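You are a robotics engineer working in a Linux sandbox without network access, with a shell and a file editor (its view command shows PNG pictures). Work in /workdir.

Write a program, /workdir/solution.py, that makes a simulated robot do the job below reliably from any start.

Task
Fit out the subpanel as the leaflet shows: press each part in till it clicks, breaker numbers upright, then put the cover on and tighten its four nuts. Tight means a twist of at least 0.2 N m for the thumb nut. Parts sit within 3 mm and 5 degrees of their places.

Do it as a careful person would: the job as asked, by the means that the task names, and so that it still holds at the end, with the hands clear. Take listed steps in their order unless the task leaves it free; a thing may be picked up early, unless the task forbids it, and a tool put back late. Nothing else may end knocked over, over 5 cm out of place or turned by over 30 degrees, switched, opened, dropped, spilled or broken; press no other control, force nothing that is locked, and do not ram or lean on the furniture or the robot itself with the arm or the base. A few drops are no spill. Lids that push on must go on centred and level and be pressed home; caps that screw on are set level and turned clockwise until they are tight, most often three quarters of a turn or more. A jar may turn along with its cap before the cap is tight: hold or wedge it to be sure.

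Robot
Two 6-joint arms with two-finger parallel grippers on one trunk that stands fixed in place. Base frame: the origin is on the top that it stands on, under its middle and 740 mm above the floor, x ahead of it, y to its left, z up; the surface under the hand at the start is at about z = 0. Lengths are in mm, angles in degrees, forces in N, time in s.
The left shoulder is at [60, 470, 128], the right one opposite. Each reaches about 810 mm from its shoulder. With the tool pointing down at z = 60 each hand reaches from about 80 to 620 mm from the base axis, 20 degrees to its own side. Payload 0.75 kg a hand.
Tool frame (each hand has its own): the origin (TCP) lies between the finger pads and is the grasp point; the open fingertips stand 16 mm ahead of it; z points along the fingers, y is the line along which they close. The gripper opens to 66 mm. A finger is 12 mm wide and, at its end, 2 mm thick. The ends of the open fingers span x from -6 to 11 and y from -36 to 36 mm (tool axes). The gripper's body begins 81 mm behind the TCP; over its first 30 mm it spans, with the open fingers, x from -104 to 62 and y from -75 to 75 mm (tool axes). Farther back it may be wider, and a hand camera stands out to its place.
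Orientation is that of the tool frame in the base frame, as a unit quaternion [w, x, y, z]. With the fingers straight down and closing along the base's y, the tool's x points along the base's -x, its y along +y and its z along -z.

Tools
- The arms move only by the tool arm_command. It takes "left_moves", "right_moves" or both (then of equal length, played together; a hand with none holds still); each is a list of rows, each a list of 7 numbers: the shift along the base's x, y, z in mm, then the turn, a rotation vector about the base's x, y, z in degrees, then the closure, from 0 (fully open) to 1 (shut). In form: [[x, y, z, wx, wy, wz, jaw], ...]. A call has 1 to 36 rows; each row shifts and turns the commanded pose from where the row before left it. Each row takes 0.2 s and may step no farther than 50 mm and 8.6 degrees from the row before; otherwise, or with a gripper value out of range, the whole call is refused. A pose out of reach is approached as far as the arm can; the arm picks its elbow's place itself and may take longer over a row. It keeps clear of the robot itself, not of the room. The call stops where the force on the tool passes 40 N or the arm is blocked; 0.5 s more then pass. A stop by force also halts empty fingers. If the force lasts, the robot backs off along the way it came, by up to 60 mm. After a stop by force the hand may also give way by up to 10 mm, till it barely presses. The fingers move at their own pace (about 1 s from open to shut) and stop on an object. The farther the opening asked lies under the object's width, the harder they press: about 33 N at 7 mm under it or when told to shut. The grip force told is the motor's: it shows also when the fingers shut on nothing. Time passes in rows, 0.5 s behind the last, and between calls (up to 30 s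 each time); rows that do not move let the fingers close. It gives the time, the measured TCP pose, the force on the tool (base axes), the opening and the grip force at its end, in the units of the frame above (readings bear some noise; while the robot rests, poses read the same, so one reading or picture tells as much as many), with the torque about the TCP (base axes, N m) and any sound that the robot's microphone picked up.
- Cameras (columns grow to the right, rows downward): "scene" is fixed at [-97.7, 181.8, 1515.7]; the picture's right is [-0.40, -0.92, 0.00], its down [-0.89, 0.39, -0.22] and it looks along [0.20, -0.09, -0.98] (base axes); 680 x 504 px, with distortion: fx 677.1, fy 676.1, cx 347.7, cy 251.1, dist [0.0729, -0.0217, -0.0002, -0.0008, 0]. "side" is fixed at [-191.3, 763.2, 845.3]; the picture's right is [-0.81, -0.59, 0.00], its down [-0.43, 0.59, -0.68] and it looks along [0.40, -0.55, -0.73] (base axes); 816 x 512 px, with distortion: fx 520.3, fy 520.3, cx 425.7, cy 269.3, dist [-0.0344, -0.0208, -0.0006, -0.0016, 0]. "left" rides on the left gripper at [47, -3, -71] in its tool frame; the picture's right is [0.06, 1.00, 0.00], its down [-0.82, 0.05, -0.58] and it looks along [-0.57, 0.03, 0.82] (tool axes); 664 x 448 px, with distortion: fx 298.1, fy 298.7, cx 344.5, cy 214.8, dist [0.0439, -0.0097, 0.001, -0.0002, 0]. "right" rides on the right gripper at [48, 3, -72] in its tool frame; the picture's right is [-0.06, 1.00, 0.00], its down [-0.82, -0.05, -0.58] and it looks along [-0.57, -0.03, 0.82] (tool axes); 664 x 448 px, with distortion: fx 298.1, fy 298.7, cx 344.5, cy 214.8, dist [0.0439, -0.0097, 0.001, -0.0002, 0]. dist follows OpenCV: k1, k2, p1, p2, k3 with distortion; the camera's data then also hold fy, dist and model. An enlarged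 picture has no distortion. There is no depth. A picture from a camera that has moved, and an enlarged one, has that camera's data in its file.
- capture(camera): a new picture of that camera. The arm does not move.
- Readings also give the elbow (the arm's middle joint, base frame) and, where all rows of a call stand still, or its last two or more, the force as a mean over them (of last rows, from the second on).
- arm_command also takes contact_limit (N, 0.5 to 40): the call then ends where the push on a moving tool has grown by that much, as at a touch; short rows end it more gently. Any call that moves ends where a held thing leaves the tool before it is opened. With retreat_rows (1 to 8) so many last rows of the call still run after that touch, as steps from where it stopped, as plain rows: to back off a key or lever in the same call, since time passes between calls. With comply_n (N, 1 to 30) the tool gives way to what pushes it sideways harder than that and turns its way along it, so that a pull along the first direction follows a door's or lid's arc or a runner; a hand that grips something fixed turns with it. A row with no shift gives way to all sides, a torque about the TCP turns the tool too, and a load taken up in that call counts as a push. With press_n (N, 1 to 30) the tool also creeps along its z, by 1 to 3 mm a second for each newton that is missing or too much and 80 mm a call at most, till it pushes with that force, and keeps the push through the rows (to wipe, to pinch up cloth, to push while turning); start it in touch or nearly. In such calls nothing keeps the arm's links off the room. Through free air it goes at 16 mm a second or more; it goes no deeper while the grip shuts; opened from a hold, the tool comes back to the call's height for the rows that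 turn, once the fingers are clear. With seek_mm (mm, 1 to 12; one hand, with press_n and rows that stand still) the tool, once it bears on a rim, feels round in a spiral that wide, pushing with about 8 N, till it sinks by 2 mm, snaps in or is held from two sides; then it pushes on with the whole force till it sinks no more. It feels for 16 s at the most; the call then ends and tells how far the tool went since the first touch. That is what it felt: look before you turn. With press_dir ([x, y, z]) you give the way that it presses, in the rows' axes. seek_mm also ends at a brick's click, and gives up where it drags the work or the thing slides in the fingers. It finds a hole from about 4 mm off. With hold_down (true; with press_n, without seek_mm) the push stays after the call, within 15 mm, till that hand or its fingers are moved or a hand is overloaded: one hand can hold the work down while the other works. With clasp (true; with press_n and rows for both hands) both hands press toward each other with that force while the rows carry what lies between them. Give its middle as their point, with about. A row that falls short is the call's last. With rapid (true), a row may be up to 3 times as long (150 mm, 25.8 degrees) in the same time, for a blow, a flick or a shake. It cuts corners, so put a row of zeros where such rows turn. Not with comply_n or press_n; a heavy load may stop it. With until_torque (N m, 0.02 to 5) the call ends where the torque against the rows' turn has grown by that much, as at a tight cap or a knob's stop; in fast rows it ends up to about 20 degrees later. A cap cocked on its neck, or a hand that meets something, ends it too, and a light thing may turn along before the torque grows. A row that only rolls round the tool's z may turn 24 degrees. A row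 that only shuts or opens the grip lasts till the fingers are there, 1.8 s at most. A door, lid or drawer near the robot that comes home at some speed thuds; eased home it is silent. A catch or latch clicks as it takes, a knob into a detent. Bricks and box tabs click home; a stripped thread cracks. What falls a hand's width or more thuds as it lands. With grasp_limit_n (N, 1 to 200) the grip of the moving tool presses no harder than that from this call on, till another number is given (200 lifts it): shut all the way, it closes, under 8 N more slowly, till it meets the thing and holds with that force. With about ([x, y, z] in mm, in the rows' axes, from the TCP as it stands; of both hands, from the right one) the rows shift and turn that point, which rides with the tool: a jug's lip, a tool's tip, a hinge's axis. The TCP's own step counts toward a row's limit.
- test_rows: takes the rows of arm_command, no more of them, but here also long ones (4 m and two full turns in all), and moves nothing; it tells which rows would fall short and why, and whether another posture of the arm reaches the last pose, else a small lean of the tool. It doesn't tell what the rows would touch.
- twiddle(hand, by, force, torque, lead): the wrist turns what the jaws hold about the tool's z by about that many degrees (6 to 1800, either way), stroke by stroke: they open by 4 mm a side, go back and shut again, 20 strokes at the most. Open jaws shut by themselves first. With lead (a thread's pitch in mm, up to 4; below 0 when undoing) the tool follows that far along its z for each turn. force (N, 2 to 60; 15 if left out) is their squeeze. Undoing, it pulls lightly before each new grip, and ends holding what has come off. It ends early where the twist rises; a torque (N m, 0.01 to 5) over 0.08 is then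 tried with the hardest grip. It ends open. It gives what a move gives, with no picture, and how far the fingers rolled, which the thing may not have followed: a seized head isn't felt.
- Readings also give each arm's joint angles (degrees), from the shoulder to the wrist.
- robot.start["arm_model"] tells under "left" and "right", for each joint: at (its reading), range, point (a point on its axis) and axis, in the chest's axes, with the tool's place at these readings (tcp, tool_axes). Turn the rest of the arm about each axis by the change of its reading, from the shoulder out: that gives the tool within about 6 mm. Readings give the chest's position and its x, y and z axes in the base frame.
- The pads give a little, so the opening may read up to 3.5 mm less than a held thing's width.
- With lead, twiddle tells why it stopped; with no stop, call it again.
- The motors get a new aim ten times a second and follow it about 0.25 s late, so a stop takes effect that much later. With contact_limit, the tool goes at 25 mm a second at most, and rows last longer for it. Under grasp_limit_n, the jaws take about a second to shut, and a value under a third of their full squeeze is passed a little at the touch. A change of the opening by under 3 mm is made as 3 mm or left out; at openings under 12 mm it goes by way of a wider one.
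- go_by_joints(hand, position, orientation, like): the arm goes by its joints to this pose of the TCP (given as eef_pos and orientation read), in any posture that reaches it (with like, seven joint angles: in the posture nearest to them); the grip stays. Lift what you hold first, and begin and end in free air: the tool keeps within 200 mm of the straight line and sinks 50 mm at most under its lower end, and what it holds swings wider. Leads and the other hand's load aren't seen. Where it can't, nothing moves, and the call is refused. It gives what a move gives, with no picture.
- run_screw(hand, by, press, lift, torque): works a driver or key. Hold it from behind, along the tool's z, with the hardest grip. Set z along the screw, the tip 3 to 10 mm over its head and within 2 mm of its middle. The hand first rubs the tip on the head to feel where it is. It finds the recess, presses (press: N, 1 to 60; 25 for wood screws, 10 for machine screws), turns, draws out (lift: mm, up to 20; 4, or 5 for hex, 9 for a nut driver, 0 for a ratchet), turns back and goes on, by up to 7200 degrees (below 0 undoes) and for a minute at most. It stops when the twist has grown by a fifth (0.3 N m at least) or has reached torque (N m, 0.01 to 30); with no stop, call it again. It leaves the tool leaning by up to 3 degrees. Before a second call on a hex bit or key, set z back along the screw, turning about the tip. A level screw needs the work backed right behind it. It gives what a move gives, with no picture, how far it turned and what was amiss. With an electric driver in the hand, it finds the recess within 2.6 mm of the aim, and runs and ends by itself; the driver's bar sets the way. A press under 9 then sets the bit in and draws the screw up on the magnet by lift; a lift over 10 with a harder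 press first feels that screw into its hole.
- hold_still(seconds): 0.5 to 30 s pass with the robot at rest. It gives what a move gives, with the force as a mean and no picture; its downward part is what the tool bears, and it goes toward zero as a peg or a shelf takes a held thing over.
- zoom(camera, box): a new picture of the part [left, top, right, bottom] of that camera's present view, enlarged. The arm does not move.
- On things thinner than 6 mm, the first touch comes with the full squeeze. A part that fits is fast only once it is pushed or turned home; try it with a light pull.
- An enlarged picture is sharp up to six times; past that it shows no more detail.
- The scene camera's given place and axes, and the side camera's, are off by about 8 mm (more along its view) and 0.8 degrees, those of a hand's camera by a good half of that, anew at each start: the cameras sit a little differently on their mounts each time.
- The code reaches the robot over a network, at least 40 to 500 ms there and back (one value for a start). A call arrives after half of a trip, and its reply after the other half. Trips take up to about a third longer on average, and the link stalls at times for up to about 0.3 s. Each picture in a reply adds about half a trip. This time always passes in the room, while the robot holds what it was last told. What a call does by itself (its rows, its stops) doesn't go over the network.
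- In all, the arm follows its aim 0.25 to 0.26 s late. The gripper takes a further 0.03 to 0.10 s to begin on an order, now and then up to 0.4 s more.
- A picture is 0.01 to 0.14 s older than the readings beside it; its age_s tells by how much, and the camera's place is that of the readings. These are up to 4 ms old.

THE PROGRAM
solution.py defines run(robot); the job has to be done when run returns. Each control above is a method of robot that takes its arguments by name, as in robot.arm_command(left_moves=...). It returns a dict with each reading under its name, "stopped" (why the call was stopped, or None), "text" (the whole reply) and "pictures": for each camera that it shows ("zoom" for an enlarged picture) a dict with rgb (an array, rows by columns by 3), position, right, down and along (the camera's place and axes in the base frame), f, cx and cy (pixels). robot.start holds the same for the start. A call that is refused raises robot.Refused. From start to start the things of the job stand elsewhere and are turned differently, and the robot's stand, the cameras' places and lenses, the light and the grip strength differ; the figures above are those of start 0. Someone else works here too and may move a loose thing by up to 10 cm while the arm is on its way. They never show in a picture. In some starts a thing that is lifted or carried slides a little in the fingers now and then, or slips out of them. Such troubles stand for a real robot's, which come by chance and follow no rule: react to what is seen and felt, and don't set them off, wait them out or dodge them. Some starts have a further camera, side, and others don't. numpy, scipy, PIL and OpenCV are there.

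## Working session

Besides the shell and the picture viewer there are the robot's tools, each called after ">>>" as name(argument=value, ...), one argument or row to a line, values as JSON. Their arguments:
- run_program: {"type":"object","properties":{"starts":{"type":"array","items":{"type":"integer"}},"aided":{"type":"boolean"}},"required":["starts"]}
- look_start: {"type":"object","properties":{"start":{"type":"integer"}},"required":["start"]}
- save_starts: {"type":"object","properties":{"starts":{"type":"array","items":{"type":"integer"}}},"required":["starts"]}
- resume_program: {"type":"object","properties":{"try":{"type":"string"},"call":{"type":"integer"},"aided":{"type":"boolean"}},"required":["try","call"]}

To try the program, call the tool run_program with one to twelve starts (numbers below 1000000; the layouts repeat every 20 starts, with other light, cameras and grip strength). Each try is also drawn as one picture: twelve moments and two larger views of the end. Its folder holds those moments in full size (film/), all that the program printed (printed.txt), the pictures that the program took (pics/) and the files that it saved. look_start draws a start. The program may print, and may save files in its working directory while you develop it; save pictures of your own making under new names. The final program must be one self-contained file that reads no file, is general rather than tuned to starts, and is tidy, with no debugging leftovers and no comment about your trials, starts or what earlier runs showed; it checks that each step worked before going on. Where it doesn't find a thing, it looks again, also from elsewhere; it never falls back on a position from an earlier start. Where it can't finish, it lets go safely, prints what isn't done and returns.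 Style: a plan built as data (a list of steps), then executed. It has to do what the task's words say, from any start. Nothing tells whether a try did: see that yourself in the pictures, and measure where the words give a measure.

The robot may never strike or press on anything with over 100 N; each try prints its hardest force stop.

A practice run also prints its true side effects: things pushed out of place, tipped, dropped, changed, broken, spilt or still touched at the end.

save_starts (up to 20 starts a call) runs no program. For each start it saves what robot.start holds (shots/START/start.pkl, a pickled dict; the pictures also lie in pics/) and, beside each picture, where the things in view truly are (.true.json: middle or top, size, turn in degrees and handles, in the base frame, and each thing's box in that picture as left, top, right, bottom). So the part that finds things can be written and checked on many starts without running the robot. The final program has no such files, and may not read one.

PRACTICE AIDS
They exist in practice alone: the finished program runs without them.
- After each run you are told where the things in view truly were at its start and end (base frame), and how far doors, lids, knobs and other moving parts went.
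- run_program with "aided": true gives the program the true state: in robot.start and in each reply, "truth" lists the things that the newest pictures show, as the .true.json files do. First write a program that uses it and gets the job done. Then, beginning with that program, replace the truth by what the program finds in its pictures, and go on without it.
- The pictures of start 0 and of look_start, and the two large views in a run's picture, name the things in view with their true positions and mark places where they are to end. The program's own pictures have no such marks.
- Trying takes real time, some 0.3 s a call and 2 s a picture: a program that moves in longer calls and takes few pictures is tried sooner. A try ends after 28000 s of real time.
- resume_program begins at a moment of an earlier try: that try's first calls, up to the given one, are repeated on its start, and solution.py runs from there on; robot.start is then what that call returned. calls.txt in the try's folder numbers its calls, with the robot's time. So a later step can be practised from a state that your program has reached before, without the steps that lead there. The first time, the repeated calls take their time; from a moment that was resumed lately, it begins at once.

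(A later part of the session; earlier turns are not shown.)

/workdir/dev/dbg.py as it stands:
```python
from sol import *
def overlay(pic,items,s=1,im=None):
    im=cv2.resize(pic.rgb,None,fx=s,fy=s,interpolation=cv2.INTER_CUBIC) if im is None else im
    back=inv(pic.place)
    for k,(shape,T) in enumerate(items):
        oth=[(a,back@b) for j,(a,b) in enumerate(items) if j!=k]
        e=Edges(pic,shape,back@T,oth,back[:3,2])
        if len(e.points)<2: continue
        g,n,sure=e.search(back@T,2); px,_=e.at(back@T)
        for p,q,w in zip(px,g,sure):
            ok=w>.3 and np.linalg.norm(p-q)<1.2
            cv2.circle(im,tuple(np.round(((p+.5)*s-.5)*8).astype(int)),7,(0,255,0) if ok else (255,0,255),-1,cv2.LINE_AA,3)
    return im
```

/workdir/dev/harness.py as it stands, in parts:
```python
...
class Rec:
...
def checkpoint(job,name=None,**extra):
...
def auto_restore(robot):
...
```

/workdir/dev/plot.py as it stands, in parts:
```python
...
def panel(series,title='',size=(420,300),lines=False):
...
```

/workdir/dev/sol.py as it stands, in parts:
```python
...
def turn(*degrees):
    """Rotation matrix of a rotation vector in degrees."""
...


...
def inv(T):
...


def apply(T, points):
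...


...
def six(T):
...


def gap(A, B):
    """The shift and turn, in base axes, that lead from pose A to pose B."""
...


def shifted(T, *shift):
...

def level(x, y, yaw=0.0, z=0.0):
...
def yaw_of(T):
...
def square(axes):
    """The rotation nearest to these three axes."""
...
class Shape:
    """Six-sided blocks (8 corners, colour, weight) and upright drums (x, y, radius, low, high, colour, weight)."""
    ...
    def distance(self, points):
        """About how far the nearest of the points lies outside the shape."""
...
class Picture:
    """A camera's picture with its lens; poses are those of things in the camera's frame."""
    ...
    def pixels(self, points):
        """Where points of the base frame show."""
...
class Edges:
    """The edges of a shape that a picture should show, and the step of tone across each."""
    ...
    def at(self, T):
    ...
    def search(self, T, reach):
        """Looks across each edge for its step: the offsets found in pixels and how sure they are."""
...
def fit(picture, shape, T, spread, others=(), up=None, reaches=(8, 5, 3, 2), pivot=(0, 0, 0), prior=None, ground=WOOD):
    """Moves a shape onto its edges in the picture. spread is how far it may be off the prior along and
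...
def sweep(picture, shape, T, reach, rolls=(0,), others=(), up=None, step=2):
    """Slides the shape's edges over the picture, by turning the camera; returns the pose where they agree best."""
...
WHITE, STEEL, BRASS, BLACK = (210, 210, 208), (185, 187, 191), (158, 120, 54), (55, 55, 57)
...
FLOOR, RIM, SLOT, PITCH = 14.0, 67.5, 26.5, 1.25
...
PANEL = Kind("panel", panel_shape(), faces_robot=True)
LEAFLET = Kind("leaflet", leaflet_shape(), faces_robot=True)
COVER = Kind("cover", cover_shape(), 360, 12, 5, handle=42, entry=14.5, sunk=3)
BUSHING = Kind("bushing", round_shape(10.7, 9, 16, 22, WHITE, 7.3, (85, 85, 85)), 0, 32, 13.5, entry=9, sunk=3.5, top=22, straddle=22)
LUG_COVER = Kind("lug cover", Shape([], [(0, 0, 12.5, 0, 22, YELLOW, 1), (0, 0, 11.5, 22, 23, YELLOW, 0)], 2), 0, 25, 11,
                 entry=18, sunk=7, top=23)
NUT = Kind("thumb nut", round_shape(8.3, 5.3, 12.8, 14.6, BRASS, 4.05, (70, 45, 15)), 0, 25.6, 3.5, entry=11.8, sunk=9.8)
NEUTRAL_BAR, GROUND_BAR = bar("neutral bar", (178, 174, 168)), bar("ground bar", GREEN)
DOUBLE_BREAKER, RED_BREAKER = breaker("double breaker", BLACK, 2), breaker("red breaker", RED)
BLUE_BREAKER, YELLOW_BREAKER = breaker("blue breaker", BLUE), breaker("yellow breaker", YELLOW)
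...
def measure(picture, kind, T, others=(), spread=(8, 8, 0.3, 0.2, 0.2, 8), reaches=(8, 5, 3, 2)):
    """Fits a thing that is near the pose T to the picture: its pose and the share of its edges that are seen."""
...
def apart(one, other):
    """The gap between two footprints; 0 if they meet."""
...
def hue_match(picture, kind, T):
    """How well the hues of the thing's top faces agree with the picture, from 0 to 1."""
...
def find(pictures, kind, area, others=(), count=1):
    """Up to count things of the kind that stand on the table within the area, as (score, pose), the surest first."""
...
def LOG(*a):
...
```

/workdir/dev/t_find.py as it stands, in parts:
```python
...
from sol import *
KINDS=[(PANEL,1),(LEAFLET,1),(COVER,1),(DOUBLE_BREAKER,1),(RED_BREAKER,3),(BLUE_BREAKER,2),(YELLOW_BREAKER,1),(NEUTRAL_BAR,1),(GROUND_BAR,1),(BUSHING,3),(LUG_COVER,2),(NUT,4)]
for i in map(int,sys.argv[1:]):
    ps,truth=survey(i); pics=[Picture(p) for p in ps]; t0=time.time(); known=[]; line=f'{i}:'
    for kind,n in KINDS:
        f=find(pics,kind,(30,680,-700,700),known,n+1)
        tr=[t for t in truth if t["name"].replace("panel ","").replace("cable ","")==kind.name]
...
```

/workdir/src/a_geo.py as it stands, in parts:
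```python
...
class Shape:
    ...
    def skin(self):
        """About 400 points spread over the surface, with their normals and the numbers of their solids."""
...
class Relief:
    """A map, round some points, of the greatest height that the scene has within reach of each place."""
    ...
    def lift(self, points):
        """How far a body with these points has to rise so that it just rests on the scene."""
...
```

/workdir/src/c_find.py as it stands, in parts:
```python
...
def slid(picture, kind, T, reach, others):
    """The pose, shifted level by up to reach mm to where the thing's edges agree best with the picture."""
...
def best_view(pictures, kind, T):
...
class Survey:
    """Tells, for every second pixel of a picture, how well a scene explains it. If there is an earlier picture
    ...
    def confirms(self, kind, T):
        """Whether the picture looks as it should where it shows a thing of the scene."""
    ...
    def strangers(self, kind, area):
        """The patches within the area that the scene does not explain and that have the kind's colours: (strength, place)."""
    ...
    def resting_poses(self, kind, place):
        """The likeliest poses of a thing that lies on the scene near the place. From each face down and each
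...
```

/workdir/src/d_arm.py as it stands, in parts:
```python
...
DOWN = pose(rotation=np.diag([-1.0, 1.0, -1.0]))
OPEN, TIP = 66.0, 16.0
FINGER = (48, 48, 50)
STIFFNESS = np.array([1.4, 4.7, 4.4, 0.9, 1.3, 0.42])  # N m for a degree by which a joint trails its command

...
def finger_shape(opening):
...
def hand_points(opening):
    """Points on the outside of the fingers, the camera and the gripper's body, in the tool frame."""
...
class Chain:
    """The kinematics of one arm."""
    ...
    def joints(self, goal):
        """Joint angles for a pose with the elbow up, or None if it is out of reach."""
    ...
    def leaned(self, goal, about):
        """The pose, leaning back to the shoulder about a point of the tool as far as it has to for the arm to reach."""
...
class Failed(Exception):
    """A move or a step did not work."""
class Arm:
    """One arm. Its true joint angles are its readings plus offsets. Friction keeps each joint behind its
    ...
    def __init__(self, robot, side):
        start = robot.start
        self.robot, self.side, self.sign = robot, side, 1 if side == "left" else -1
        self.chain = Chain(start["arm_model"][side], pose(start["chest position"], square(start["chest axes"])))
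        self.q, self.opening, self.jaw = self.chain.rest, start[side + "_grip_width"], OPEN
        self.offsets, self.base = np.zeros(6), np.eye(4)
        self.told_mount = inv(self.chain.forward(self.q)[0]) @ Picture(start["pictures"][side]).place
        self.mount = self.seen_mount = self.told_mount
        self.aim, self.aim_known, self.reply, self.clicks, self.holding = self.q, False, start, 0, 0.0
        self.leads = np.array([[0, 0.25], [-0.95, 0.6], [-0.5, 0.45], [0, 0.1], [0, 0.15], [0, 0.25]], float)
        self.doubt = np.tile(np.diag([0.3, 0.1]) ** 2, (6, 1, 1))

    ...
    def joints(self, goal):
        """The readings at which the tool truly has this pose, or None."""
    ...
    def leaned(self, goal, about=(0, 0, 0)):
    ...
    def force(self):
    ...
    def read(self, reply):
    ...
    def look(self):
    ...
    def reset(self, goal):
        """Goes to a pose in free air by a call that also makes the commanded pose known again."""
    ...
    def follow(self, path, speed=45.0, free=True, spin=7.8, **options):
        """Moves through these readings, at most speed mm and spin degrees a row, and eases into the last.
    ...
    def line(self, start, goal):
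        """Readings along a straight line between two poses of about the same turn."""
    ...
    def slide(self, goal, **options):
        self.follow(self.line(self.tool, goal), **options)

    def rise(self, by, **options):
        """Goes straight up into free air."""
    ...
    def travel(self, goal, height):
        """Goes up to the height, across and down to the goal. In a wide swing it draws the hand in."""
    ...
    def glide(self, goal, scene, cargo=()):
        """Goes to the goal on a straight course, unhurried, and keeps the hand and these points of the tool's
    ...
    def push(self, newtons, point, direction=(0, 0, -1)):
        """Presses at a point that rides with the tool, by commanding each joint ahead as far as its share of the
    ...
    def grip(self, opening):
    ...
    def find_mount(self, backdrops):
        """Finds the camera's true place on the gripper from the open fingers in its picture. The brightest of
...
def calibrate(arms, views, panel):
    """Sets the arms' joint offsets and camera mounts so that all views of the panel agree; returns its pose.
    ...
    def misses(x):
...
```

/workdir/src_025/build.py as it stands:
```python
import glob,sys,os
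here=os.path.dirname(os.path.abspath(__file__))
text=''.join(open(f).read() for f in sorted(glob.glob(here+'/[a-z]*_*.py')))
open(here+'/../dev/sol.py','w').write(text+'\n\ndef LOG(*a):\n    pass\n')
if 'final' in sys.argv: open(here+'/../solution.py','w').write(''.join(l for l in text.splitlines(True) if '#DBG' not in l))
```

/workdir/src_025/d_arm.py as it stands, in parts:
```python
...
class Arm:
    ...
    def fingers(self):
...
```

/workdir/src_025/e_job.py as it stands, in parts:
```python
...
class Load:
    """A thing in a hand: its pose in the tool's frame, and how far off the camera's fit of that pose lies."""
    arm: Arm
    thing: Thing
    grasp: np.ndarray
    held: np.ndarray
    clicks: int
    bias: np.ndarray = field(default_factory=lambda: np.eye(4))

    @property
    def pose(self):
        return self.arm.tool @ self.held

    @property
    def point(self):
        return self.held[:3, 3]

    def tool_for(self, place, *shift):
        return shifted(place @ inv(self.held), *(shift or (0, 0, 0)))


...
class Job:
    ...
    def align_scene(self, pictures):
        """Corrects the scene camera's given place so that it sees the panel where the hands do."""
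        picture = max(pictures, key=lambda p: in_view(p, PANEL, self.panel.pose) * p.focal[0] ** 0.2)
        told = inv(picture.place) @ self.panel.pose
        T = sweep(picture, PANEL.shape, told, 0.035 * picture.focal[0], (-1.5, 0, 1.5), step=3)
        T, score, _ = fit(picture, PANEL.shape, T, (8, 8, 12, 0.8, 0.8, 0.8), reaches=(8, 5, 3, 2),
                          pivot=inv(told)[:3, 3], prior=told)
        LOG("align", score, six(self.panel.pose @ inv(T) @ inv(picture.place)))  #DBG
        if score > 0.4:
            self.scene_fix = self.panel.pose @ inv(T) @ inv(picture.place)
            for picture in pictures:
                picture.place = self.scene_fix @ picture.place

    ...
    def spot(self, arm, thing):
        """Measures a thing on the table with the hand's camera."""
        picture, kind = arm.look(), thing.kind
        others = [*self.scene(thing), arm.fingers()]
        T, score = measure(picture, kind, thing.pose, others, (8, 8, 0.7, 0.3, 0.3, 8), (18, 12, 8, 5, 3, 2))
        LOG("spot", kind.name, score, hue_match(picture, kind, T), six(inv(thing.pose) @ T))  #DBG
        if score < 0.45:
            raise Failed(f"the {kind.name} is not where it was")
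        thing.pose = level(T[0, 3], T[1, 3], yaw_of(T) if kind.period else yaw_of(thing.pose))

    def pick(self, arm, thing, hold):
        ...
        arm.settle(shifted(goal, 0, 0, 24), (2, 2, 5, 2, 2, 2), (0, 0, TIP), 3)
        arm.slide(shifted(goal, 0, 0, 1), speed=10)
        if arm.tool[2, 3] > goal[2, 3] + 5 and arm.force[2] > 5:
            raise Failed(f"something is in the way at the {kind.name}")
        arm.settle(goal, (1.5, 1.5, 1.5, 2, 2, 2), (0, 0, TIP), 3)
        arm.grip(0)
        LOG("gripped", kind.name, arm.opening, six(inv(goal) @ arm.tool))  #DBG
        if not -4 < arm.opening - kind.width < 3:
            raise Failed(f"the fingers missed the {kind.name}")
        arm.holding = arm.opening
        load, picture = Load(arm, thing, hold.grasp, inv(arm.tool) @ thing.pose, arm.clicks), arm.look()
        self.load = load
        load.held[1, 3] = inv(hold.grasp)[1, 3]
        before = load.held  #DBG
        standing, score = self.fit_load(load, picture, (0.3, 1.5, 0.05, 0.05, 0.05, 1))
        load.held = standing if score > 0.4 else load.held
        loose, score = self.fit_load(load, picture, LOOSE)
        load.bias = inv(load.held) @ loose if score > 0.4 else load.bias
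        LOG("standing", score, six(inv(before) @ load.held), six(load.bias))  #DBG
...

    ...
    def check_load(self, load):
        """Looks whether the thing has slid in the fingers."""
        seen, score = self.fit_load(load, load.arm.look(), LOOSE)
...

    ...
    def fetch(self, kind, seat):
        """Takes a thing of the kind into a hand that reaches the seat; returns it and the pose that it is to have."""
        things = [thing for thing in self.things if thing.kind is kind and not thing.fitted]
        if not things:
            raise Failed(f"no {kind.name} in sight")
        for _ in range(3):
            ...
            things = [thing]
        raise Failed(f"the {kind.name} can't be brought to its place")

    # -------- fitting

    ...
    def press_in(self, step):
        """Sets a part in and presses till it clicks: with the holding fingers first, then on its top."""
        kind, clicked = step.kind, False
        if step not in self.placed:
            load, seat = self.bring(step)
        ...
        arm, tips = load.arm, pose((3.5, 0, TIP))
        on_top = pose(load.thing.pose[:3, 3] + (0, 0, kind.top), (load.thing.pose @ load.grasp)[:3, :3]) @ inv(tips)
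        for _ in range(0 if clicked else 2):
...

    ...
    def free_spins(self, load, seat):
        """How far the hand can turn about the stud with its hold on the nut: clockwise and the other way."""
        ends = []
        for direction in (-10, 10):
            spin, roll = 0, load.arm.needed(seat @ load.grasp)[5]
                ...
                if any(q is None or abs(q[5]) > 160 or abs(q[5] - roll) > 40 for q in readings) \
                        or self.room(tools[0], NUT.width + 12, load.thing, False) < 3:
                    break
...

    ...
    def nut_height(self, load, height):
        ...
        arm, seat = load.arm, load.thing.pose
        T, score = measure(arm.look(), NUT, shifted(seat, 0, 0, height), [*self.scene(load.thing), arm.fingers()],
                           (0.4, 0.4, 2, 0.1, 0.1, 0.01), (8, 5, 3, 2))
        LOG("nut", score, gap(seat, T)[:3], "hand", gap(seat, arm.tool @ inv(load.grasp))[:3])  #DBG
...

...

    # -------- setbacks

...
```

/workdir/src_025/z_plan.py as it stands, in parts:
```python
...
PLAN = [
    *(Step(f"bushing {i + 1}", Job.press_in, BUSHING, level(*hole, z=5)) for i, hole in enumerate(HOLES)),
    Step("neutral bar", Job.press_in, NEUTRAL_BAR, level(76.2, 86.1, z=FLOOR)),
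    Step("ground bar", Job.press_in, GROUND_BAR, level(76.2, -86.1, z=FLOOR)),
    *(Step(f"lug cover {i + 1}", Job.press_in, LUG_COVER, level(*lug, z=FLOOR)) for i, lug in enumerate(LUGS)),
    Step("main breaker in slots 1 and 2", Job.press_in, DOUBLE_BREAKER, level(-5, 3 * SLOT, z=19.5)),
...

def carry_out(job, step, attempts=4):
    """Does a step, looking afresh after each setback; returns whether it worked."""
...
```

```bash
cd /workdir; git init -q . 2>/dev/null; mv src/e_job.py /tmp/e_job_old.py; cat > src/e_ways.py <<'EOF'


# ---------------------------------------------------------------- ways to hold and carry

TABLE = np.array([-40, 680, -700, 700])  # where things may be: x from, to, y from, to
WORKTOP = np.array([50, 560, -510, 600])  # where they may be put
TILTS = (0, 8, 16, 24, 34, 45)
WAYS = [(False, 0), (False, 8), (False, 16), (True, 0), (True, 8), (False, 24), (True, 16), (True, 24),
        (False, 34), (True, 34), (False, 45), (True, 45)]  # by way of the table or not, and the last tilt; best first


def fallen(T):
    """0 for a thing that is upright, 1 for one on its side, 2 for one upside down."""
    return int(T[2, 2] < 0.7) + int(T[2, 2] < -0.7)


@dataclass(eq=False)
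class Thing:
    kind: Kind
    pose: np.ndarray
    fitted: bool = False
    lost: bool = False

    @property
    def stands(self):
        return self.pose[2, 2] > 0.995 and self.pose[2, 3] < 2.5


@dataclass
class Hold:
    """A way in which an arm holds a thing that has the given pose: grasp is the tool's pose in the thing's frame."""
    arm: Arm
    pose: np.ndarray
    grasp: np.ndarray
    width: float
    slack: float  # how much wider than that the fingers open
    cost: float = 0.0

    @property
    def tool(self):
        return self.pose @ self.grasp

    @property
    def opening(self):
        return min(self.width + self.slack, OPEN)


def fitting_grasp(kind, spin, tilt):
    """The grasp with which a thing is fitted, turned by spin and tilted about the closing line."""
    height = kind.grip + 4 * np.cos(np.radians(tilt)) + 6 * abs(np.sin(np.radians(tilt)))
    return level(kind.handle, 0, 90 + spin, height) @ DOWN @ pose(rotation=turn(0, tilt, 0)) @ pose(-PADS)


@lru_cache(None)
def all_grasps(kind):
    """Every grasp at the kind's pinches in which the fingers touch it nowhere else: (grasp, width)."""
    grasps = []
    for (axis, width, middle), angle, flip in product(kind.pinches, range(0, 360, 10), (0, 180)):
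        R = np.roll(np.eye(3), axis - 1, 0) @ turn(0, angle, 0) @ turn(0, 0, flip)
        grasp = pose(middle, R) @ pose((-3.5, 0, 5 - TIP))
        if kind.shape.distance(apply(grasp, finger_shape(round(width + 2)).points)) > 0:
            spins = range(0, 180, 15) if axis < 2 and not kind.period else (0,)
            grasps += [(level(0, 0, spin) @ grasp, width) for spin in spins]
    return grasps


def stances(grasp):
    """The tilts of the tool at which a thing in this grasp can be set down, and how far it then has to settle."""
    axis = grasp[2] if abs(grasp[2, 1]) < 0.7 else grasp[0]
    tilts = [(90 * k - np.degrees(np.arctan2(axis[0], axis[2])) + 180) % 360 - 180 for k in range(4)]
    return [(tilt - settle * np.sign(tilt), settle) for tilt in tilts for settle in (0, 6, 12) if 0 <= abs(tilt) - settle < 53]


class Ways:
    """The ways in which the arms can hold and carry one thing among the others."""

    def __init__(self, thing, arms, others, misses):
        self.thing, self.kind, self.arms, self.others, self.misses = thing, thing.kind, arms, others, misses

    def room(self, tool, opening, tips=True):
        """How far the hand, with or without its fingertips, stays from the table and the other things."""
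        points = hand_points(round(opening))
        points = apply(tool, points if tips else points[points[:, 2] < 5])
        near = [(shape, T) for shape, T in self.others
                if np.linalg.norm(points - apply(T, shape.centre), axis=1).min() < shape.radius + 15]
        return min([points[:, 2].min() + 6, *(shape.distance(apply(inv(T), points)) for shape, T in near)])

    def rated(self, hold):
        """Whether the hold is in reach and has room; sets its cost."""
        arm, tool = hold.arm, hold.tool
        swings = (-35, 35) if self.kind is NUT and hold.pose[2, 3] > RIM + 3 else (0,)
        span = max(arm.chain.span(hold.pose @ level(0, 0, swing) @ hold.grasp) for swing in swings)
        if span > Chain.STRETCH or (room := self.room(tool, hold.opening)) < 1.5 or (q := arm.joints(tool)) is None:
            return False
        if tool[2, 2] > -0.9 and arm.joints(arm.leaned(shifted(tool, 0, 0, 140))) is None:
            return False
        above = self.room(shifted(tool, 0, 0, 9), hold.opening)
        missed = sum(np.abs(gap(tool, other)).max() < 12 for other in self.misses)
        hold.cost += 0.3 * max(12 - room, 0) + max(12 - above, 0) + 0.1 * max(span - 570, 0) + (q[5] / 120) ** 2 + 3 * missed
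        return True

    def holds(self, arm, place, tilt, slack):
        """The best hold with this tilt on the upright thing at that place, for each grasp that symmetry keeps apart."""
        kind, best = self.kind, {}
        for spin in np.arange(0, 360, 180 if kind.period else 15):
            key = spin if kind.period == 360 else 0
            hold = Hold(arm, place @ level(0, 0, spin - key), fitting_grasp(kind, key, tilt), kind.width, slack)
            if self.rated(hold):
                best[key] = min(hold, best.get(key, hold), key=lambda choice: choice.cost)
        return best

    def carry(self, arm, start, end, tilt):
        """The best pair of holds, at the start and at the end, with which this arm can carry the thing, or None."""
        ends = self.holds(arm, end, tilt, 8)
        starts = self.holds(arm, start, tilt, 16) if ends else {}
        return min(((starts[key], ends[key]) for key in starts if key in ends), key=cost_of, default=None)

    @cached_property
    def clearance(self):
        """A map of how far each place of the worktop is from its border and the other things."""
        relief = Relief(self.others, WORKTOP.reshape(2, 2).T)
        free = np.pad(relief.heights[1:-1, 1:-1] == 0, 1).astype(np.uint8)
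        relief.heights = -relief.CELL * cv2.distanceTransform(free, cv2.DIST_L2, 5)
        return relief

    def free_places(self, arms, rest, yaws, roomy):
        """Poses of the thing on the table, turned from the pose rest, that are clear of the rest; the best first."""
        spots = np.mgrid[80:520:12, -500:580:12, 0:1].reshape(3, -1).T
        spans = np.max([np.linalg.norm((spots - arm.chain.shoulder)[:, :2], axis=1) for arm in arms], 0)
        costs = np.abs(spans - 400).clip(50) + 0.15 * np.linalg.norm(spots - self.thing.pose[:3, 3], axis=1)
        places = []
        for yaw in yaws:
            room = -self.clearance.lift(spots[:, None] + apply(level(0, 0, yaw) @ rest, self.kind.shape.skin[0][::4]) * (1, 1, 0))
            places += [(costs[i] + 2 * max(roomy - room[i], 0), *spots[i, :2], yaw) for i in np.flatnonzero((room > 16) & (spans < 640))]
        return [level(*place) @ rest for _, *place in sorted(places)[:120]]

    def relay(self, tilt, finishers, goal):
        """A carry to a place on the table from which one of the finishers (arm, tilt) takes the thing to the goal."""
        starts = [(min(hold.cost for hold in holds.values()), arm, signed) for arm in self.arms for signed in {tilt, -tilt}
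                  if (holds := self.holds(arm, self.thing.pose, signed, 16))]
        for (_, arm, signed), (last, last_tilt) in product(sorted(starts, key=lambda start: start[0]), finishers):
            places = self.free_places((arm, last), np.eye(4), (0, 45, 90, 135, 180, -45, -90, -135) if self.kind.period else (0,), 50)
            pairs = ((cost_of(pair) + cost_of(rest), pair) for place in places[:12] + places[12::9]
                     if (pair := self.carry(arm, self.thing.pose, place, signed)) and (rest := self.carry(last, place, goal, last_tilt)))
            if pairs := list(islice(pairs, 4)):
                return min(pairs, key=lambda choice: choice[0])[1]
        return None

    def landing(self, hold, tilt):
        """The best hold in which the arm, with the tool at this tilt, sets the thing down on a free place, or None."""
        shape, held = self.kind.shape, DOWN @ pose(rotation=turn(0, tilt, 0)) @ inv(hold.grasp)
        rest = shifted(held, *-apply(held, shape.centre)[:2], -apply(held, shape.points)[:, 2].min())
        if apply(rest @ hold.grasp, hand_points(round(hold.opening)))[:, 2].min() < 2:
            return None
        places = self.free_places([hold.arm], rest, range(0, 360, 30), 50 if self.kind is COVER else 110)
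        ends = [Hold(hold.arm, place, hold.grasp, hold.width, hold.slack) for place in places[:12] + places[12::7]]
        return min(filter(self.rated, ends), key=lambda end: end.cost + abs(end.arm.joints(end.tool)[3]) / 20, default=None)

    def righting(self, start, must_turn=False):
        """The first of the carries that get the thing from the pose start to stand upright on a free place, or None."""
        plans = []
        for (grasp, width), arm in product(all_grasps(self.kind), self.arms):
            hold, tool = Hold(arm, start, grasp, width, 12), start @ grasp
            lean = np.degrees(np.arccos(np.clip(-tool[2, 2], -1, 1)))
            lever = np.linalg.norm(apply(grasp, PADS) - self.kind.shape.centre)
            hold.cost = (lean / 40) ** 2 + 8 * tool[2, 1] ** 2 + lever / 40 + max(width - 52, 0) / 4
            if lean < 53 and abs(tool[2, 1]) < 0.72 and self.rated(hold):
                for tilt, settle in stances(grasp):
                    left = fallen(DOWN @ pose(rotation=turn(0, tilt, 0)) @ inv(grasp))
                    if left < fallen(start) or left == fallen(start) and not must_turn:
                        plans.append((hold.cost + (tilt / 40) ** 2 + settle / 8 + 6 * left, hold, tilt, left))
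        pairs = ((hold, end, left) for _, hold, tilt, left in sorted(plans, key=lambda plan: plan[0])[:60]
                 if (end := self.landing(hold, tilt)))
        return next(((hold, end) for hold, end, left in islice(pairs, 6) if not left or self.righting(end.pose, True)), None)


def cost_of(holds):
    return sum(hold.cost for hold in holds)


def route(candidates, goal):
    """The next carry that brings one of several like things toward the goal: the thing, the holds at the start
    and at the end, and whether that end is the goal. What no arm can carry all the way goes by way of the table."""
    first = candidates[0]
    finishers = lru_cache(None)(lambda size: [(arm, tilt) for arm in first.arms for tilt in {size, -size}
                                              if first.holds(arm, goal, tilt, 8)])
    for by_table, size in WAYS:
        if by_table:
            hops = (([(ways.thing, pair) for ways in candidates if (pair := ways.relay(tilt, finishers(size), goal))]
                     for tilt in TILTS) if finishers(size) and first.kind is not COVER else ())
            hops = next(filter(None, hops), [])
        else:
            hops = [(ways.thing, pair) for ways in candidates for arm, tilt in finishers(size)
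                    if (pair := ways.carry(arm, ways.thing.pose, goal, tilt))]
        if hops:
            thing, pair = min(hops, key=lambda hop: cost_of(hop[1]))
            return thing, *pair, not by_table
    return None
EOF
cat > src/f_job.py <<'EOF'


# ---------------------------------------------------------------- the job

CRUISE = 185.0
TIGHT = 0.27  # N m
SEARCH = [(0, 0), (0, 0), (0, -1.5), (0, 1.5), (1.5, 0), (-1.5, 0), (0, 0), (-1.5, -1.5), (1.5, 1.5), (1.5, -1.5), (-1.5, 1.5)]
STOCK = [(COVER, 1), (DOUBLE_BREAKER, 1), (RED_BREAKER, 3), (BLUE_BREAKER, 2), (YELLOW_BREAKER, 1),
         (GROUND_BAR, 1), (BUSHING, 3), (LUG_COVER, 2), (NEUTRAL_BAR, 1), (NUT, 4)]
VIEWPOINTS = [(-20, 60, 210, -30, (0, 0)), (-60, 110, 140, -80, (0, 8)), (20, 100, 130, -130, (10, 0)),
              (10, 60, 150, -175, (-10, -8)), (-20, 30, 130, -90, (-12, 0)), (-70, 60, 135, -20, (10, 10)),
              (-10, 30, 140, 30, (0, -10))]  # over the panel, for the left hand: x, y, z, turn, lean


@dataclass
class Load:
    """A thing in a hand: its pose in the tool's frame, and how far off the camera's fit of that pose lies."""
    thing: Thing
    hold: Hold
    held: np.ndarray
    clicks: int
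    bias: np.ndarray = field(default_factory=lambda: np.eye(4))

    @property
    def arm(self):
        return self.hold.arm

    @property
    def pose(self):
        return self.arm.tool @ self.held

    @property
    def point(self):
        return self.held[:3, 3]

    def tool_for(self, place, *shift):
        return shifted(place @ inv(self.held), *(shift or (0, 0, 0)))

    def seen(self, picture, others, spread):
        """The thing's pose in the tool's frame as the picture has it, and the share of its edges seen. spread is
        along and about the pads' own axes: across, along the closing line and down."""
        closing, down = self.hold.grasp[:3, 1], -self.hold.pose[2, :3]
        pads = pose(apply(self.hold.grasp, PADS), square([np.cross(closing, down), closing, down]))
        T, score = measure([picture], self.thing.kind, self.pose @ self.bias, spread, others, (14, 10, 6, 4, 3, 2), pads)
        return inv(self.arm.tool) @ T, score


class Job:
    def __init__(self, robot):
        self.robot, self.arms = robot, [Arm(robot, "left"), Arm(robot, "right")]
        self.things, self.panel, self.load = [], None, None
        self.placed, self.clicked, self.misses = {}, set(), []
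        self.scene_fix, self.first_pictures, self.first_scene = np.eye(4), [], []
        columns = [(*arm.chain.shoulder[:2], radius, 0, top, BLACK, 0) for arm in self.arms
                   for radius, top in ((108, 22), (68, 200))]
        self.frame = Shape(drums=columns + [(0, 0, 62, 0, 400, BLACK, 0)], spacing=10)

    def scene(self, but=None):
        return [(thing.kind.shape, thing.pose) for thing in self.things if thing is not but and not thing.lost]

    def ways(self, thing):
        return Ways(thing, self.arms, [*self.scene(thing), (self.frame, np.eye(4))], self.misses)

    def park(self, arm, far=False):
        spot = level(60, 730 * arm.sign, 90 * arm.sign, 330) if far else level(330, 500 * arm.sign, 0, 280)
        arm.travel(spot @ DOWN, 280)

    def use(self, arm):
        for other in self.arms:
            if other is not arm and other.sign * other.tool[1, 3] < 400:
                self.park(other)

    # -------- getting ready

    def overview(self):
        """Enlarged pictures of the table from the scene camera, with the arms out of the way."""
        for arm in self.arms:
            arm.jaw = OPEN
            self.park(arm)
            self.park(arm, far=True)
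        whole = Picture(self.robot.start["pictures"]["scene"])
        points = whole.pixels(np.mgrid[TABLE[0]:TABLE[1]:12j, TABLE[2]:TABLE[3]:24j, 30:31].reshape(3, -1).T)
        pictures, size = [], whole.size / 2.6
        for corner in np.mgrid[0:1:3j, 0:1:3j].reshape(2, -1).T * (whole.size - size):
            if (np.abs(points - corner - size / 2) < 0.4 * size).all(1).any():
                reply = self.robot.zoom(camera="scene", box=np.r_[corner, corner + size].round().astype(int).tolist())
                pictures.append(Picture(reply["pictures"]["zoom"]))
                pictures[-1].place = self.scene_fix @ pictures[-1].place
        for arm in self.arms:
            self.park(arm)
        return pictures

    def align_scene(self, pictures):
        """Corrects the scene camera's given place so that it sees the panel where the hands do."""
        picture, true = best_view(pictures, PANEL, self.panel.pose), self.panel.pose
        T = sweep(picture, PANEL.shape, true, 0.035 * picture.focal[0], rolls=(-1.5, 0, 1.5))
        T, score, _ = fit([picture], PANEL.shape, T, (8, 8, 12, 0.8, 0.8, 0.8), pivot=inv(true) @ pose(picture.eye), prior=true)
        LOG("align", score, six(true @ inv(T)))  #DBG
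        if score > 0.4:
            self.scene_fix = true @ inv(T) @ self.scene_fix
            for picture in pictures:
                picture.place = true @ inv(T) @ picture.place

    def view_panel(self, arm, reach):
        """A view of the panel for calibrating the arm, or None."""
        picture, others = arm.look(), self.scene(self.panel)
        T = sweep(picture, PANEL.shape, self.panel.pose, reach, others, (-6, -3, 0, 3, 6))
        T, score, covariance = fit([picture], PANEL.shape, T, (20, 20, 20, 5, 5, 5), others, (16, 12, 8, 5, 3, 2))
        LOG("view", arm.side, round(score, 2), six(T))  #DBG
        return (arm, arm.q, inv(picture.place) @ T, covariance) if score > 0.5 else None

    def get_ready(self):
        """Finds the panel, calibrates both arms and their cameras on it, and takes stock of the parts."""
        self.things, backdrops, views = [], {}, []
        for arm in self.arms:
            arm.reset(shifted(arm.tool, 0, 0, 20))
            arm.travel(level(300, 380 * arm.sign, 0, 260) @ DOWN, 260)
            backdrops[arm] = [self.robot.start["pictures"][arm.side]["rgb"], arm.look().rgb]
        pictures = self.overview()
        for kind in (PANEL, LEAFLET):
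            self.things += [Thing(kind, T, True) for score, T in find(pictures, kind, TABLE, self.scene()) if score > 0.2]
        if not self.things or self.things[0].kind is not PANEL:
            raise Failed("the panel is not in sight")
        self.panel = self.things[0]
        for arm in self.arms:
            for x, y, z, yaw, lean in VIEWPOINTS:
                place = level(x, y * arm.sign, yaw * arm.sign, z) @ pose(rotation=turn(lean[0] * arm.sign, lean[1], 0))
                arm.travel(arm.leaned(self.panel.pose @ place @ DOWN), 0)
                if arm in backdrops:
                    arm.find_mount(backdrops.pop(arm))
                first = not any(view[0] is arm for view in views)
                views += filter(None, [self.view_panel(arm, 90 if first else 45)])
                if first and views:
                    self.panel.pose = calibrate(self.arms, views, self.panel.pose)
            if sum(view[0] is arm for view in views) < 4:
                raise Failed(f"the {arm.side} camera does not show the panel well enough")
            self.panel.pose = calibrate(self.arms, views, self.panel.pose)
            self.park(arm)
        self.align_scene(pictures)
        for thing in self.things[1:]:
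            thing.pose = next((T for _, T in find(pictures, thing.kind, TABLE, self.scene(thing))), thing.pose)
        for kind, count in STOCK:
            found = find(pictures, kind, TABLE, self.scene(), count)
            LOG("stock", kind.name, [(round(float(s), 2), six(T)[[0, 1, 5]].round(1).tolist()) for s, T in found])  #DBG
            found = [Thing(kind, T) for score, T in found if score > 0.2]
            self.things += found + [Thing(kind, self.panel.pose, lost=True) for _ in range(count - len(found))]
        self.first_pictures, self.first_scene = pictures, self.scene()

    # -------- finding things again

    def close_views(self, point):
        """Pictures of a point from three sides, by the nearer hand."""
        arm, pictures = min(self.arms, key=lambda arm: np.linalg.norm(arm.chain.shoulder - point)), []
        self.use(arm)
        arm.jaw, ahead = OPEN, np.degrees(np.arctan2(*(point - arm.chain.shoulder)[1::-1]))
        for yaw in (-110, 0, 110):
            back = np.array([-25, 0, max(105, 135 - point[2])])
            view = arm.leaned(level(*point[:2], ahead + yaw, point[2]) @ DOWN @ pose(-back), back)
            view = shifted(view, 0, 0, max(120 - view[2, 3], 0))
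            if arm.joints(view) is not None and Ways(self.panel, self.arms, self.ways(self.panel).others, []).room(view, OPEN) > 10:
                arm.travel(view, 0 if pictures else CRUISE)
                pictures.append(arm.look())
        return pictures

    def inspect(self, thing, guesses):
        """Looks closely whether a thing has about one of these poses, which are at one place; if so, notes its pose."""
        kind, others, trials = thing.kind, self.scene(thing), []
        pictures = self.close_views(apply(guesses[0], kind.shape.centre))
        for T in guesses if pictures else ():
            T = slid(pictures[len(pictures) // 2], kind, T, 12, others)
            T, score = measure(pictures, kind, T, (6, 6, 6, 10, 10, 10), others, (18, 12, 8, 5, 3, 2))
            if all(np.linalg.norm(apply(T, kind.shape.centre) - apply(U, shape.centre)) > 12 or shape is not kind.shape for shape, U in others):
                trials.append((score * np.mean([hue_match(picture, kind, T, others) for picture in pictures]) ** 0.5, T))
        LOG("inspect", kind.name, [(round(float(s), 2), fallen(T)) for s, T in trials])  #DBG
        score, T = max(trials, key=lambda trial: trial[0], default=(0, None))
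        thing.lost = score < 0.4
        if not thing.lost:
            thing.pose = T
            thing.pose = level(*T[:2, 3], yaw_of(T)) if thing.stands else T
            LOG("found", apply(T, kind.shape.centre), T[:3, 2], T[:3, 0], thing.stands)  #DBG
        return not thing.lost

    def leads(self, thing, pictures):
        """Where a lost thing may be, the likeliest first; each lead is a list of poses at one place."""
        def strange(surveys, most):
            patches = sorted(((*patch, survey) for survey in surveys for patch in survey.strangers(kind, TABLE)), key=lambda p: -p[0])
            for strength, place, survey in patches[:most]:
                if all(np.linalg.norm(place - other) > kind.shape.radius for other in tried):
                    tried.append(place)
                    LOG("lead", kind.name, strength, place)  #DBG
                    yield survey.resting_poses(kind, place)

        kind, frame, tried = thing.kind, [(self.frame, np.eye(4))], []
        yield from strange([Survey(picture, self.scene() + frame, earlier, self.first_scene + frame)
                            for picture, earlier in zip(pictures, self.first_pictures)], 4)
        yield [thing.pose]
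        yield from ([T, T @ level(0, 0, 180)] for score, T in find(pictures, kind, TABLE, self.scene(), 3) if score > 0.1)
        spots = np.mgrid[170:500:160, -480:500:160, 0:1].reshape(3, -1).T
        for spot in sorted(spots, key=lambda spot: np.linalg.norm(spot - thing.pose[:3, 3])):
            yield from strange([Survey(picture, self.scene() + frame) for picture in self.close_views(spot + (0, 0, 110))], 2)

    def look_again(self):
        """Checks that the loose things are where they were, and searches for those that are not."""
        pictures, frame = self.overview(), [(self.frame, np.eye(4))]
        surveys = {picture: Survey(picture, self.scene() + frame, earlier, self.first_scene + frame)
                   for picture, earlier in zip(pictures, self.first_pictures)}
        lost = [thing for thing in self.things if thing.lost]
        for thing in self.things:
            if not thing.fitted and not thing.lost:
                if not surveys[best_view(pictures, thing.kind, thing.pose)].confirms(thing.kind, thing.pose):
                    lost.append(thing)
        LOG("lost", [thing.kind.name for thing in lost])  #DBG
        for thing in lost:
            thing.lost = True
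        for thing in sorted(lost, key=lambda thing: -thing.kind.shape.radius):
            any(self.inspect(thing, guesses) for guesses in self.leads(thing, pictures))

    def stand_up(self, thing):
        """Takes a thing from where it has fallen and stands it upright on a free place, in as many carries as that takes."""
        for _ in range(5):
            holds = self.ways(thing).righting(thing.pose)
            if not holds:
                raise Failed(f"the fingers can't get at the {thing.kind.name}")
            LOG("righting", thing.kind.name, holds[0].arm.side, [(round(h.cost, 1), fallen(h.pose), h.width, h.tool[:3, 3].round(), h.tool[:3, 2]) for h in holds])  #DBG
            self.put_down(self.pick(thing, holds[0]), holds[1].pose)
            middle = pose(thing.kind.shape.centre)
            turns = [(0, 0, 0), (0, 0, 180), (180, 0, 0), (90, 0, 0), (-90, 0, 0)]
            if not self.inspect(thing, [thing.pose @ middle @ pose(rotation=turn(by)) @ inv(middle) for by in turns]):
                raise Failed(f"the {thing.kind.name} is not where it was put")
            if thing.stands:
                return
        raise Failed(f"the {thing.kind.name} does not stand up")

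    def tidy_up(self):
        """Finds what is lost and stands up what has fallen."""
        if any(thing.lost for thing in self.things):
            self.look_again()
        fell = [thing for thing in self.things if not (thing.fitted or thing.lost or thing.stands)]
        for thing in sorted(fell, key=lambda thing: -apply(thing.pose, thing.kind.shape.centre)[2]):
            self.stand_up(thing)

    # -------- picking and putting down

    def spot(self, arm, thing):
        """Measures a thing that is to be picked with the hand's camera."""
        picture, kind, others, old = arm.look(), thing.kind, self.scene(thing), thing.pose
        spread = (8, 8, 0.7, 0.3, 0.3, 8 if kind.period or fallen(old) == 1 else 0.01)
        T, score = measure([picture], kind, old, spread, others, (18, 12, 8, 5, 3, 2))
        if score < 0.6:
            T, score = max((T, score), measure([picture], kind, slid(picture, kind, old, 15, others), spread, others,
                                               (12, 8, 5, 3, 2, 2)), key=lambda trial: trial[1])
        LOG("spot", kind.name, score, hue_match(picture, kind, T, others), gap(old, T))  #DBG
        thing.lost = score < 0.4
        if thing.lost:
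            raise Failed(f"the {kind.name} is not where it was")
        middle = apply(old, kind.shape.centre)
        thing.pose = level(*apply(T, kind.shape.centre)[:2], gap(old, T)[5], middle[2]) @ pose(-middle) @ old

    def pick(self, thing, hold):
        """Looks at a thing from close by and closes the fingers on it."""
        kind, arm, back = thing.kind, hold.arm, max(60, 115 - hold.tool[2, 3])
        self.use(arm)
        arm.jaw, thing.pose = OPEN, hold.pose
        view = arm.leaned(hold.tool @ pose((0, 0, -back)))
        points = apply(view, hand_points(OPEN))
        arm.travel(shifted(view, 0, 0, max(Relief(self.scene(), points, 24).lift(points) + 15, 0)), CRUISE)
        self.spot(arm, thing)
        goal = thing.pose @ hold.grasp
        arm.jaw = hold.opening
        if goal[2, 2] > -0.97:
            arm.glide(shifted(goal, 0, 0, 40), self.scene())
        arm.slide(shifted(goal, 0, 0, 24))
        arm.settle(shifted(goal, 0, 0, 24), (2, 2, 5, 2, 2, 2), (0, 0, TIP), 3)
        stopped = arm.slide(shifted(goal, 0, 0, 1), speed=10, free=False)
        if not (stopped or arm.tool[2, 3] > goal[2, 3] + 5 and arm.force[2] > 5):
            arm.settle(goal, (1.5, 1.5, 1.5, 2, 2, 2), (0, 0, TIP), 3)
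            arm.grip(0)
        LOG("gripped", kind.name, arm.opening, six(inv(goal) @ arm.tool))  #DBG
        if arm.jaw or not -4.5 < arm.opening - hold.width < 3:
            self.misses.append(hold.tool)
            thing.lost = True
            raise Failed(f"the fingers missed the {kind.name}")
        arm.holding = arm.opening
        self.load = load = Load(thing, hold, inv(arm.tool) @ thing.pose, arm.clicks)
        picture, others = arm.look(), self.scene(thing)
        load.held[1, 3] = inv(hold.grasp)[1, 3]
        before = load.held  #DBG
        standing, score = load.seen(picture, others, (1.5, 0.3, 0.05, 0.05, 0.05, 1 if kind.period else 0.01))
        load.held = standing if score > 0.4 else load.held
        loose, score = load.seen(picture, others, self.play(kind))
        load.bias = inv(load.held) @ loose if score > 0.4 else load.bias
        LOG("standing", score, six(inv(before) @ load.held), six(load.bias))  #DBG
        return load

    @staticmethod
    def play(kind):
        """How far a thing may slide and turn between the pads."""
        return 3, 0.3, 3, 1, 6, 1 if kind.period else 0.01

    def check_load(self, load):
        """Looks whether the thing has slid in the fingers."""
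        seen, score = load.seen(load.arm.look(), self.scene(load.thing), self.play(load.thing.kind))
        held, points = seen @ inv(load.bias), load.thing.kind.shape.points
        moved = np.linalg.norm(apply(held, points) - apply(load.held, points), axis=1).max()
        LOG("hold", load.thing.kind.name, score, moved, six(inv(load.held) @ held))  #DBG
        if score > 0.45 and moved > 1.2:
            load.held = held

    def carry(self, load, place, height):
        """Takes a load to this height over the place."""
        shape = load.thing.kind.shape
        load.arm.glide(load.tool_for(place, 0, 0, height), self.scene(load.thing),
                       [apply(load.held, shape.points[::3]), apply(load.held, shape.skin[0])])
        self.check_load(load)

    def put_down(self, load, place):
        arm, thing, points = load.arm, load.thing, load.thing.kind.shape.points
        self.carry(load, place, 20)
        for height, speed in ((7, 10), (-2, 5)):
            arm.slide(load.tool_for(place, 0, 0, height), speed=speed, free=False)
        height = apply(load.pose, points)[:, 2].min()
        LOG("put", six(load.pose), height, arm.force)  #DBG
        if height > 1.5:
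            arm.push(3, apply(load.held, thing.kind.shape.centre))
            height = apply(load.pose, points)[:, 2].min()
        arm.push(0, load.point)
        if height > 8:
            self.misses.append(load.tool_for(place))
            raise Failed(f"something lies where the {thing.kind.name} was to be put")
        middle = apply(place, thing.kind.shape.centre)
        thing.pose = level(*apply(load.pose, thing.kind.shape.centre)[:2], gap(place, load.pose)[5], middle[2]) @ pose(-middle) @ place
        arm.grip(load.hold.width + 12)
        self.load = None
        arm.rise(45, speed=20)

    def let_go(self):
        """Puts down what a hand still holds and takes both hands up. Returns whether that worked."""
        for _ in range(3):
            try:
                load = self.load
                if load and load.arm.holding:
                    load.arm.push(0, load.point)
                    load.arm.rise(25, speed=10, free=False)
                    ways = self.ways(load.thing)
                    ends = (ways.landing(load.hold, tilt) for tilt, _ in sorted(stances(load.hold.grasp), key=lambda s: (s[1], abs(s[0]))))
                    self.put_down(load, next(filter(None, ends), load.hold).pose)
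                elif load:
                    load.thing.pose, load.thing.lost, self.load = load.pose, True, None
                for arm in self.arms:
                    if arm.tool[2, 3] < CRUISE - 5:
                        arm.push(0, (0, 0, 0))
                        arm.grip(max(arm.jaw, arm.opening + 10))
                    if arm.tool[2, 3] < CRUISE - 5 or not arm.aim_known:
                        arm.rise(max(CRUISE - arm.tool[2, 3], 10), speed=20, free=False)
                return True
            except Failed as reason:
                print(f"while letting go: {reason}")
        return False

    def fetch(self, kind, seat):
        """Takes a thing of the kind into a hand that reaches the seat; returns it and the pose that it is to have."""
        things = [thing for thing in self.things if thing.kind is kind and not thing.fitted and not thing.lost]
        if not things:
            raise Failed(f"no {kind.name} in sight")
        for _ in range(4):
            hop = route([self.ways(thing) for thing in things], seat)
            if not hop:
                self.stand_up(things[0])
                continue
            thing, start, end, last = hop
            LOG("route", kind.name, start.arm.side, last, "tilt", np.degrees(np.arccos(-0.99999 * start.tool[2, 2])), start.cost, end.cost, six(start.pose)[[0, 1, 5]], six(end.pose)[[0, 1, 5]])  #DBG
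            load = self.pick(thing, start)
            if last:
                return load, end.pose
            self.put_down(load, end.pose)
            things = [thing]
        raise Failed(f"the {kind.name} can't be brought to its place")

EOF
python - <<'EOF'
old=open('/tmp/e_job_old.py').read()
s=old[old.index('    # -------- fitting'):old.index('    # -------- setbacks')].rstrip()+'\n'
s=s.replace('load.grasp','load.hold.grasp')
s=s.replace('''        kind, clicked = step.kind, False
        if step not in self.placed:''','''        kind, clicked = step.kind, False
        if step not in self.placed:''')
s=s.replace("        ends = []\n        for direction in (-10, 10):","        ends, ways = [], self.ways(load.thing)\n        for direction in (-10, 10):")
s=s.replace("self.room(tools[0], NUT.width + 12, load.thing, False)","ways.room(tools[0], NUT.width + 12, False)")
s=s.replace('''measure(arm.look(), NUT, shifted(seat, 0, 0, height), [*self.scene(load.thing), arm.fingers()],
                           (0.4, 0.4, 2, 0.1, 0.1, 0.01), (8, 5, 3, 2))''','''measure([arm.look()], NUT, shifted(seat, 0, 0, height), (0.4, 0.4, 2, 0.1, 0.1, 0.01), self.scene(load.thing))''')
open('/workdir/src/f_job.py','a').write(s)
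d=open('/workdir/src/d_arm.py').read()
d=d.replace("OPEN, TIP = 66.0, 16.0\n","OPEN, TIP = 66.0, 16.0\nPADS = np.array([2.0, 0, TIP - 4])  # where the fingers hold a thing, in the tool frame\n")
d=d.replace("        self.follow(self.line(self.tool, goal), **options)","        return self.follow(self.line(self.tool, goal), **options)")
open('/workdir/src/d_arm.py','w').write(d)
z=open('/workdir/src/z_plan.py').read()
z=z[:z.index('def carry_out')]+'''def attempt(job, name, action, tries):
    """Runs an action till it works, letting go after each setback; returns whether it worked."""
    for _ in range(tries):
        try:
            action()
            return True
        except Failed as reason:
            print(f"{name}: {reason}")
            LOG("FAILED", name, reason)  #DBG
            job.let_go()
            CHECKPOINT(job, "failed", step=name)  #DBG
    return False


def carry_out(job, step):
    job.tidy_up()
    step.action(job, step)


def run(robot):
    job, undone = Job(robot), list(PLAN)
    if attempt(job, "getting ready", job.get_ready, 3):
        while undone and attempt(job, undone[0].name, lambda: carry_out(job, undone[0]), 7):
            undone.pop(0)
    for arm in job.arms:
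        attempt(job, "taking the hands clear", lambda: job.park(arm), 2)
    print("Not done: " + ", ".join(step.name for step in undone) if undone else "The subpanel is fitted out and closed.")
'''
open('/workdir/src/z_plan.py','w').write(z)
EOF
cat > dev/main.py <<'EOF'
from harness import *
from sol import *
from harness import LOG
import traceback
TRIES=[6]
def steps(job,first=0,last=99,skip=()):
    for i,step in list(enumerate(PLAN))[first:last]:
        if i in skip: continue
        checkpoint(job,step.name,step=step.name)
        try:
            if not attempt(job,step.name,lambda: carry_out(job,step),TRIES[0]): print('GAVE UP',step.name); LOG('GAVE UP',step.name); return
        except Exception: LOG(traceback.format_exc()); print('CRASH at',step.name); return
    checkpoint(job,'end',step='end')
    for arm in job.arms: job.park(arm)
    print('DONE')
def ready(robot):
    job=Job(Rec(robot)); assert attempt(job,'ready',job.get_ready,2); return job
def fresh(robot,last=99,skip=()):
    steps(ready(robot),0,last,skip)
def resume(robot,n=99,skip=()):
    job,x=auto_restore(robot); i=[s.name for s in PLAN].index(x['step'])
    steps(job,i,i+n,skip)
EOF
rm -rf .git; python src/build.py; cd dev; python - <<'EOF'
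import re
s=open('t_find.py').read()
s=s.replace("pics=[Picture(p) for p in ps]","pics=[Picture(p) for p in ps[1:]]").replace("(30,680,-700,700)","TABLE").replace("(NEUTRAL_BAR,1),(GROUND_BAR,1),(BUSHING,3),(LUG_COVER,2)","(GROUND_BAR,1),(BUSHING,3),(LUG_COVER,2),(NEUTRAL_BAR,1)")
open('t_find.py','w').write(s)
open('dbg.py','w').write('''from sol import *
def overlay(pic,items,s=1,im=None,others=()):
    im=cv2.resize(pic.rgb,None,fx=s,fy=s,interpolation=cv2.INTER_CUBIC) if im is None else im
    for k,(shape,T) in enumerate(items):
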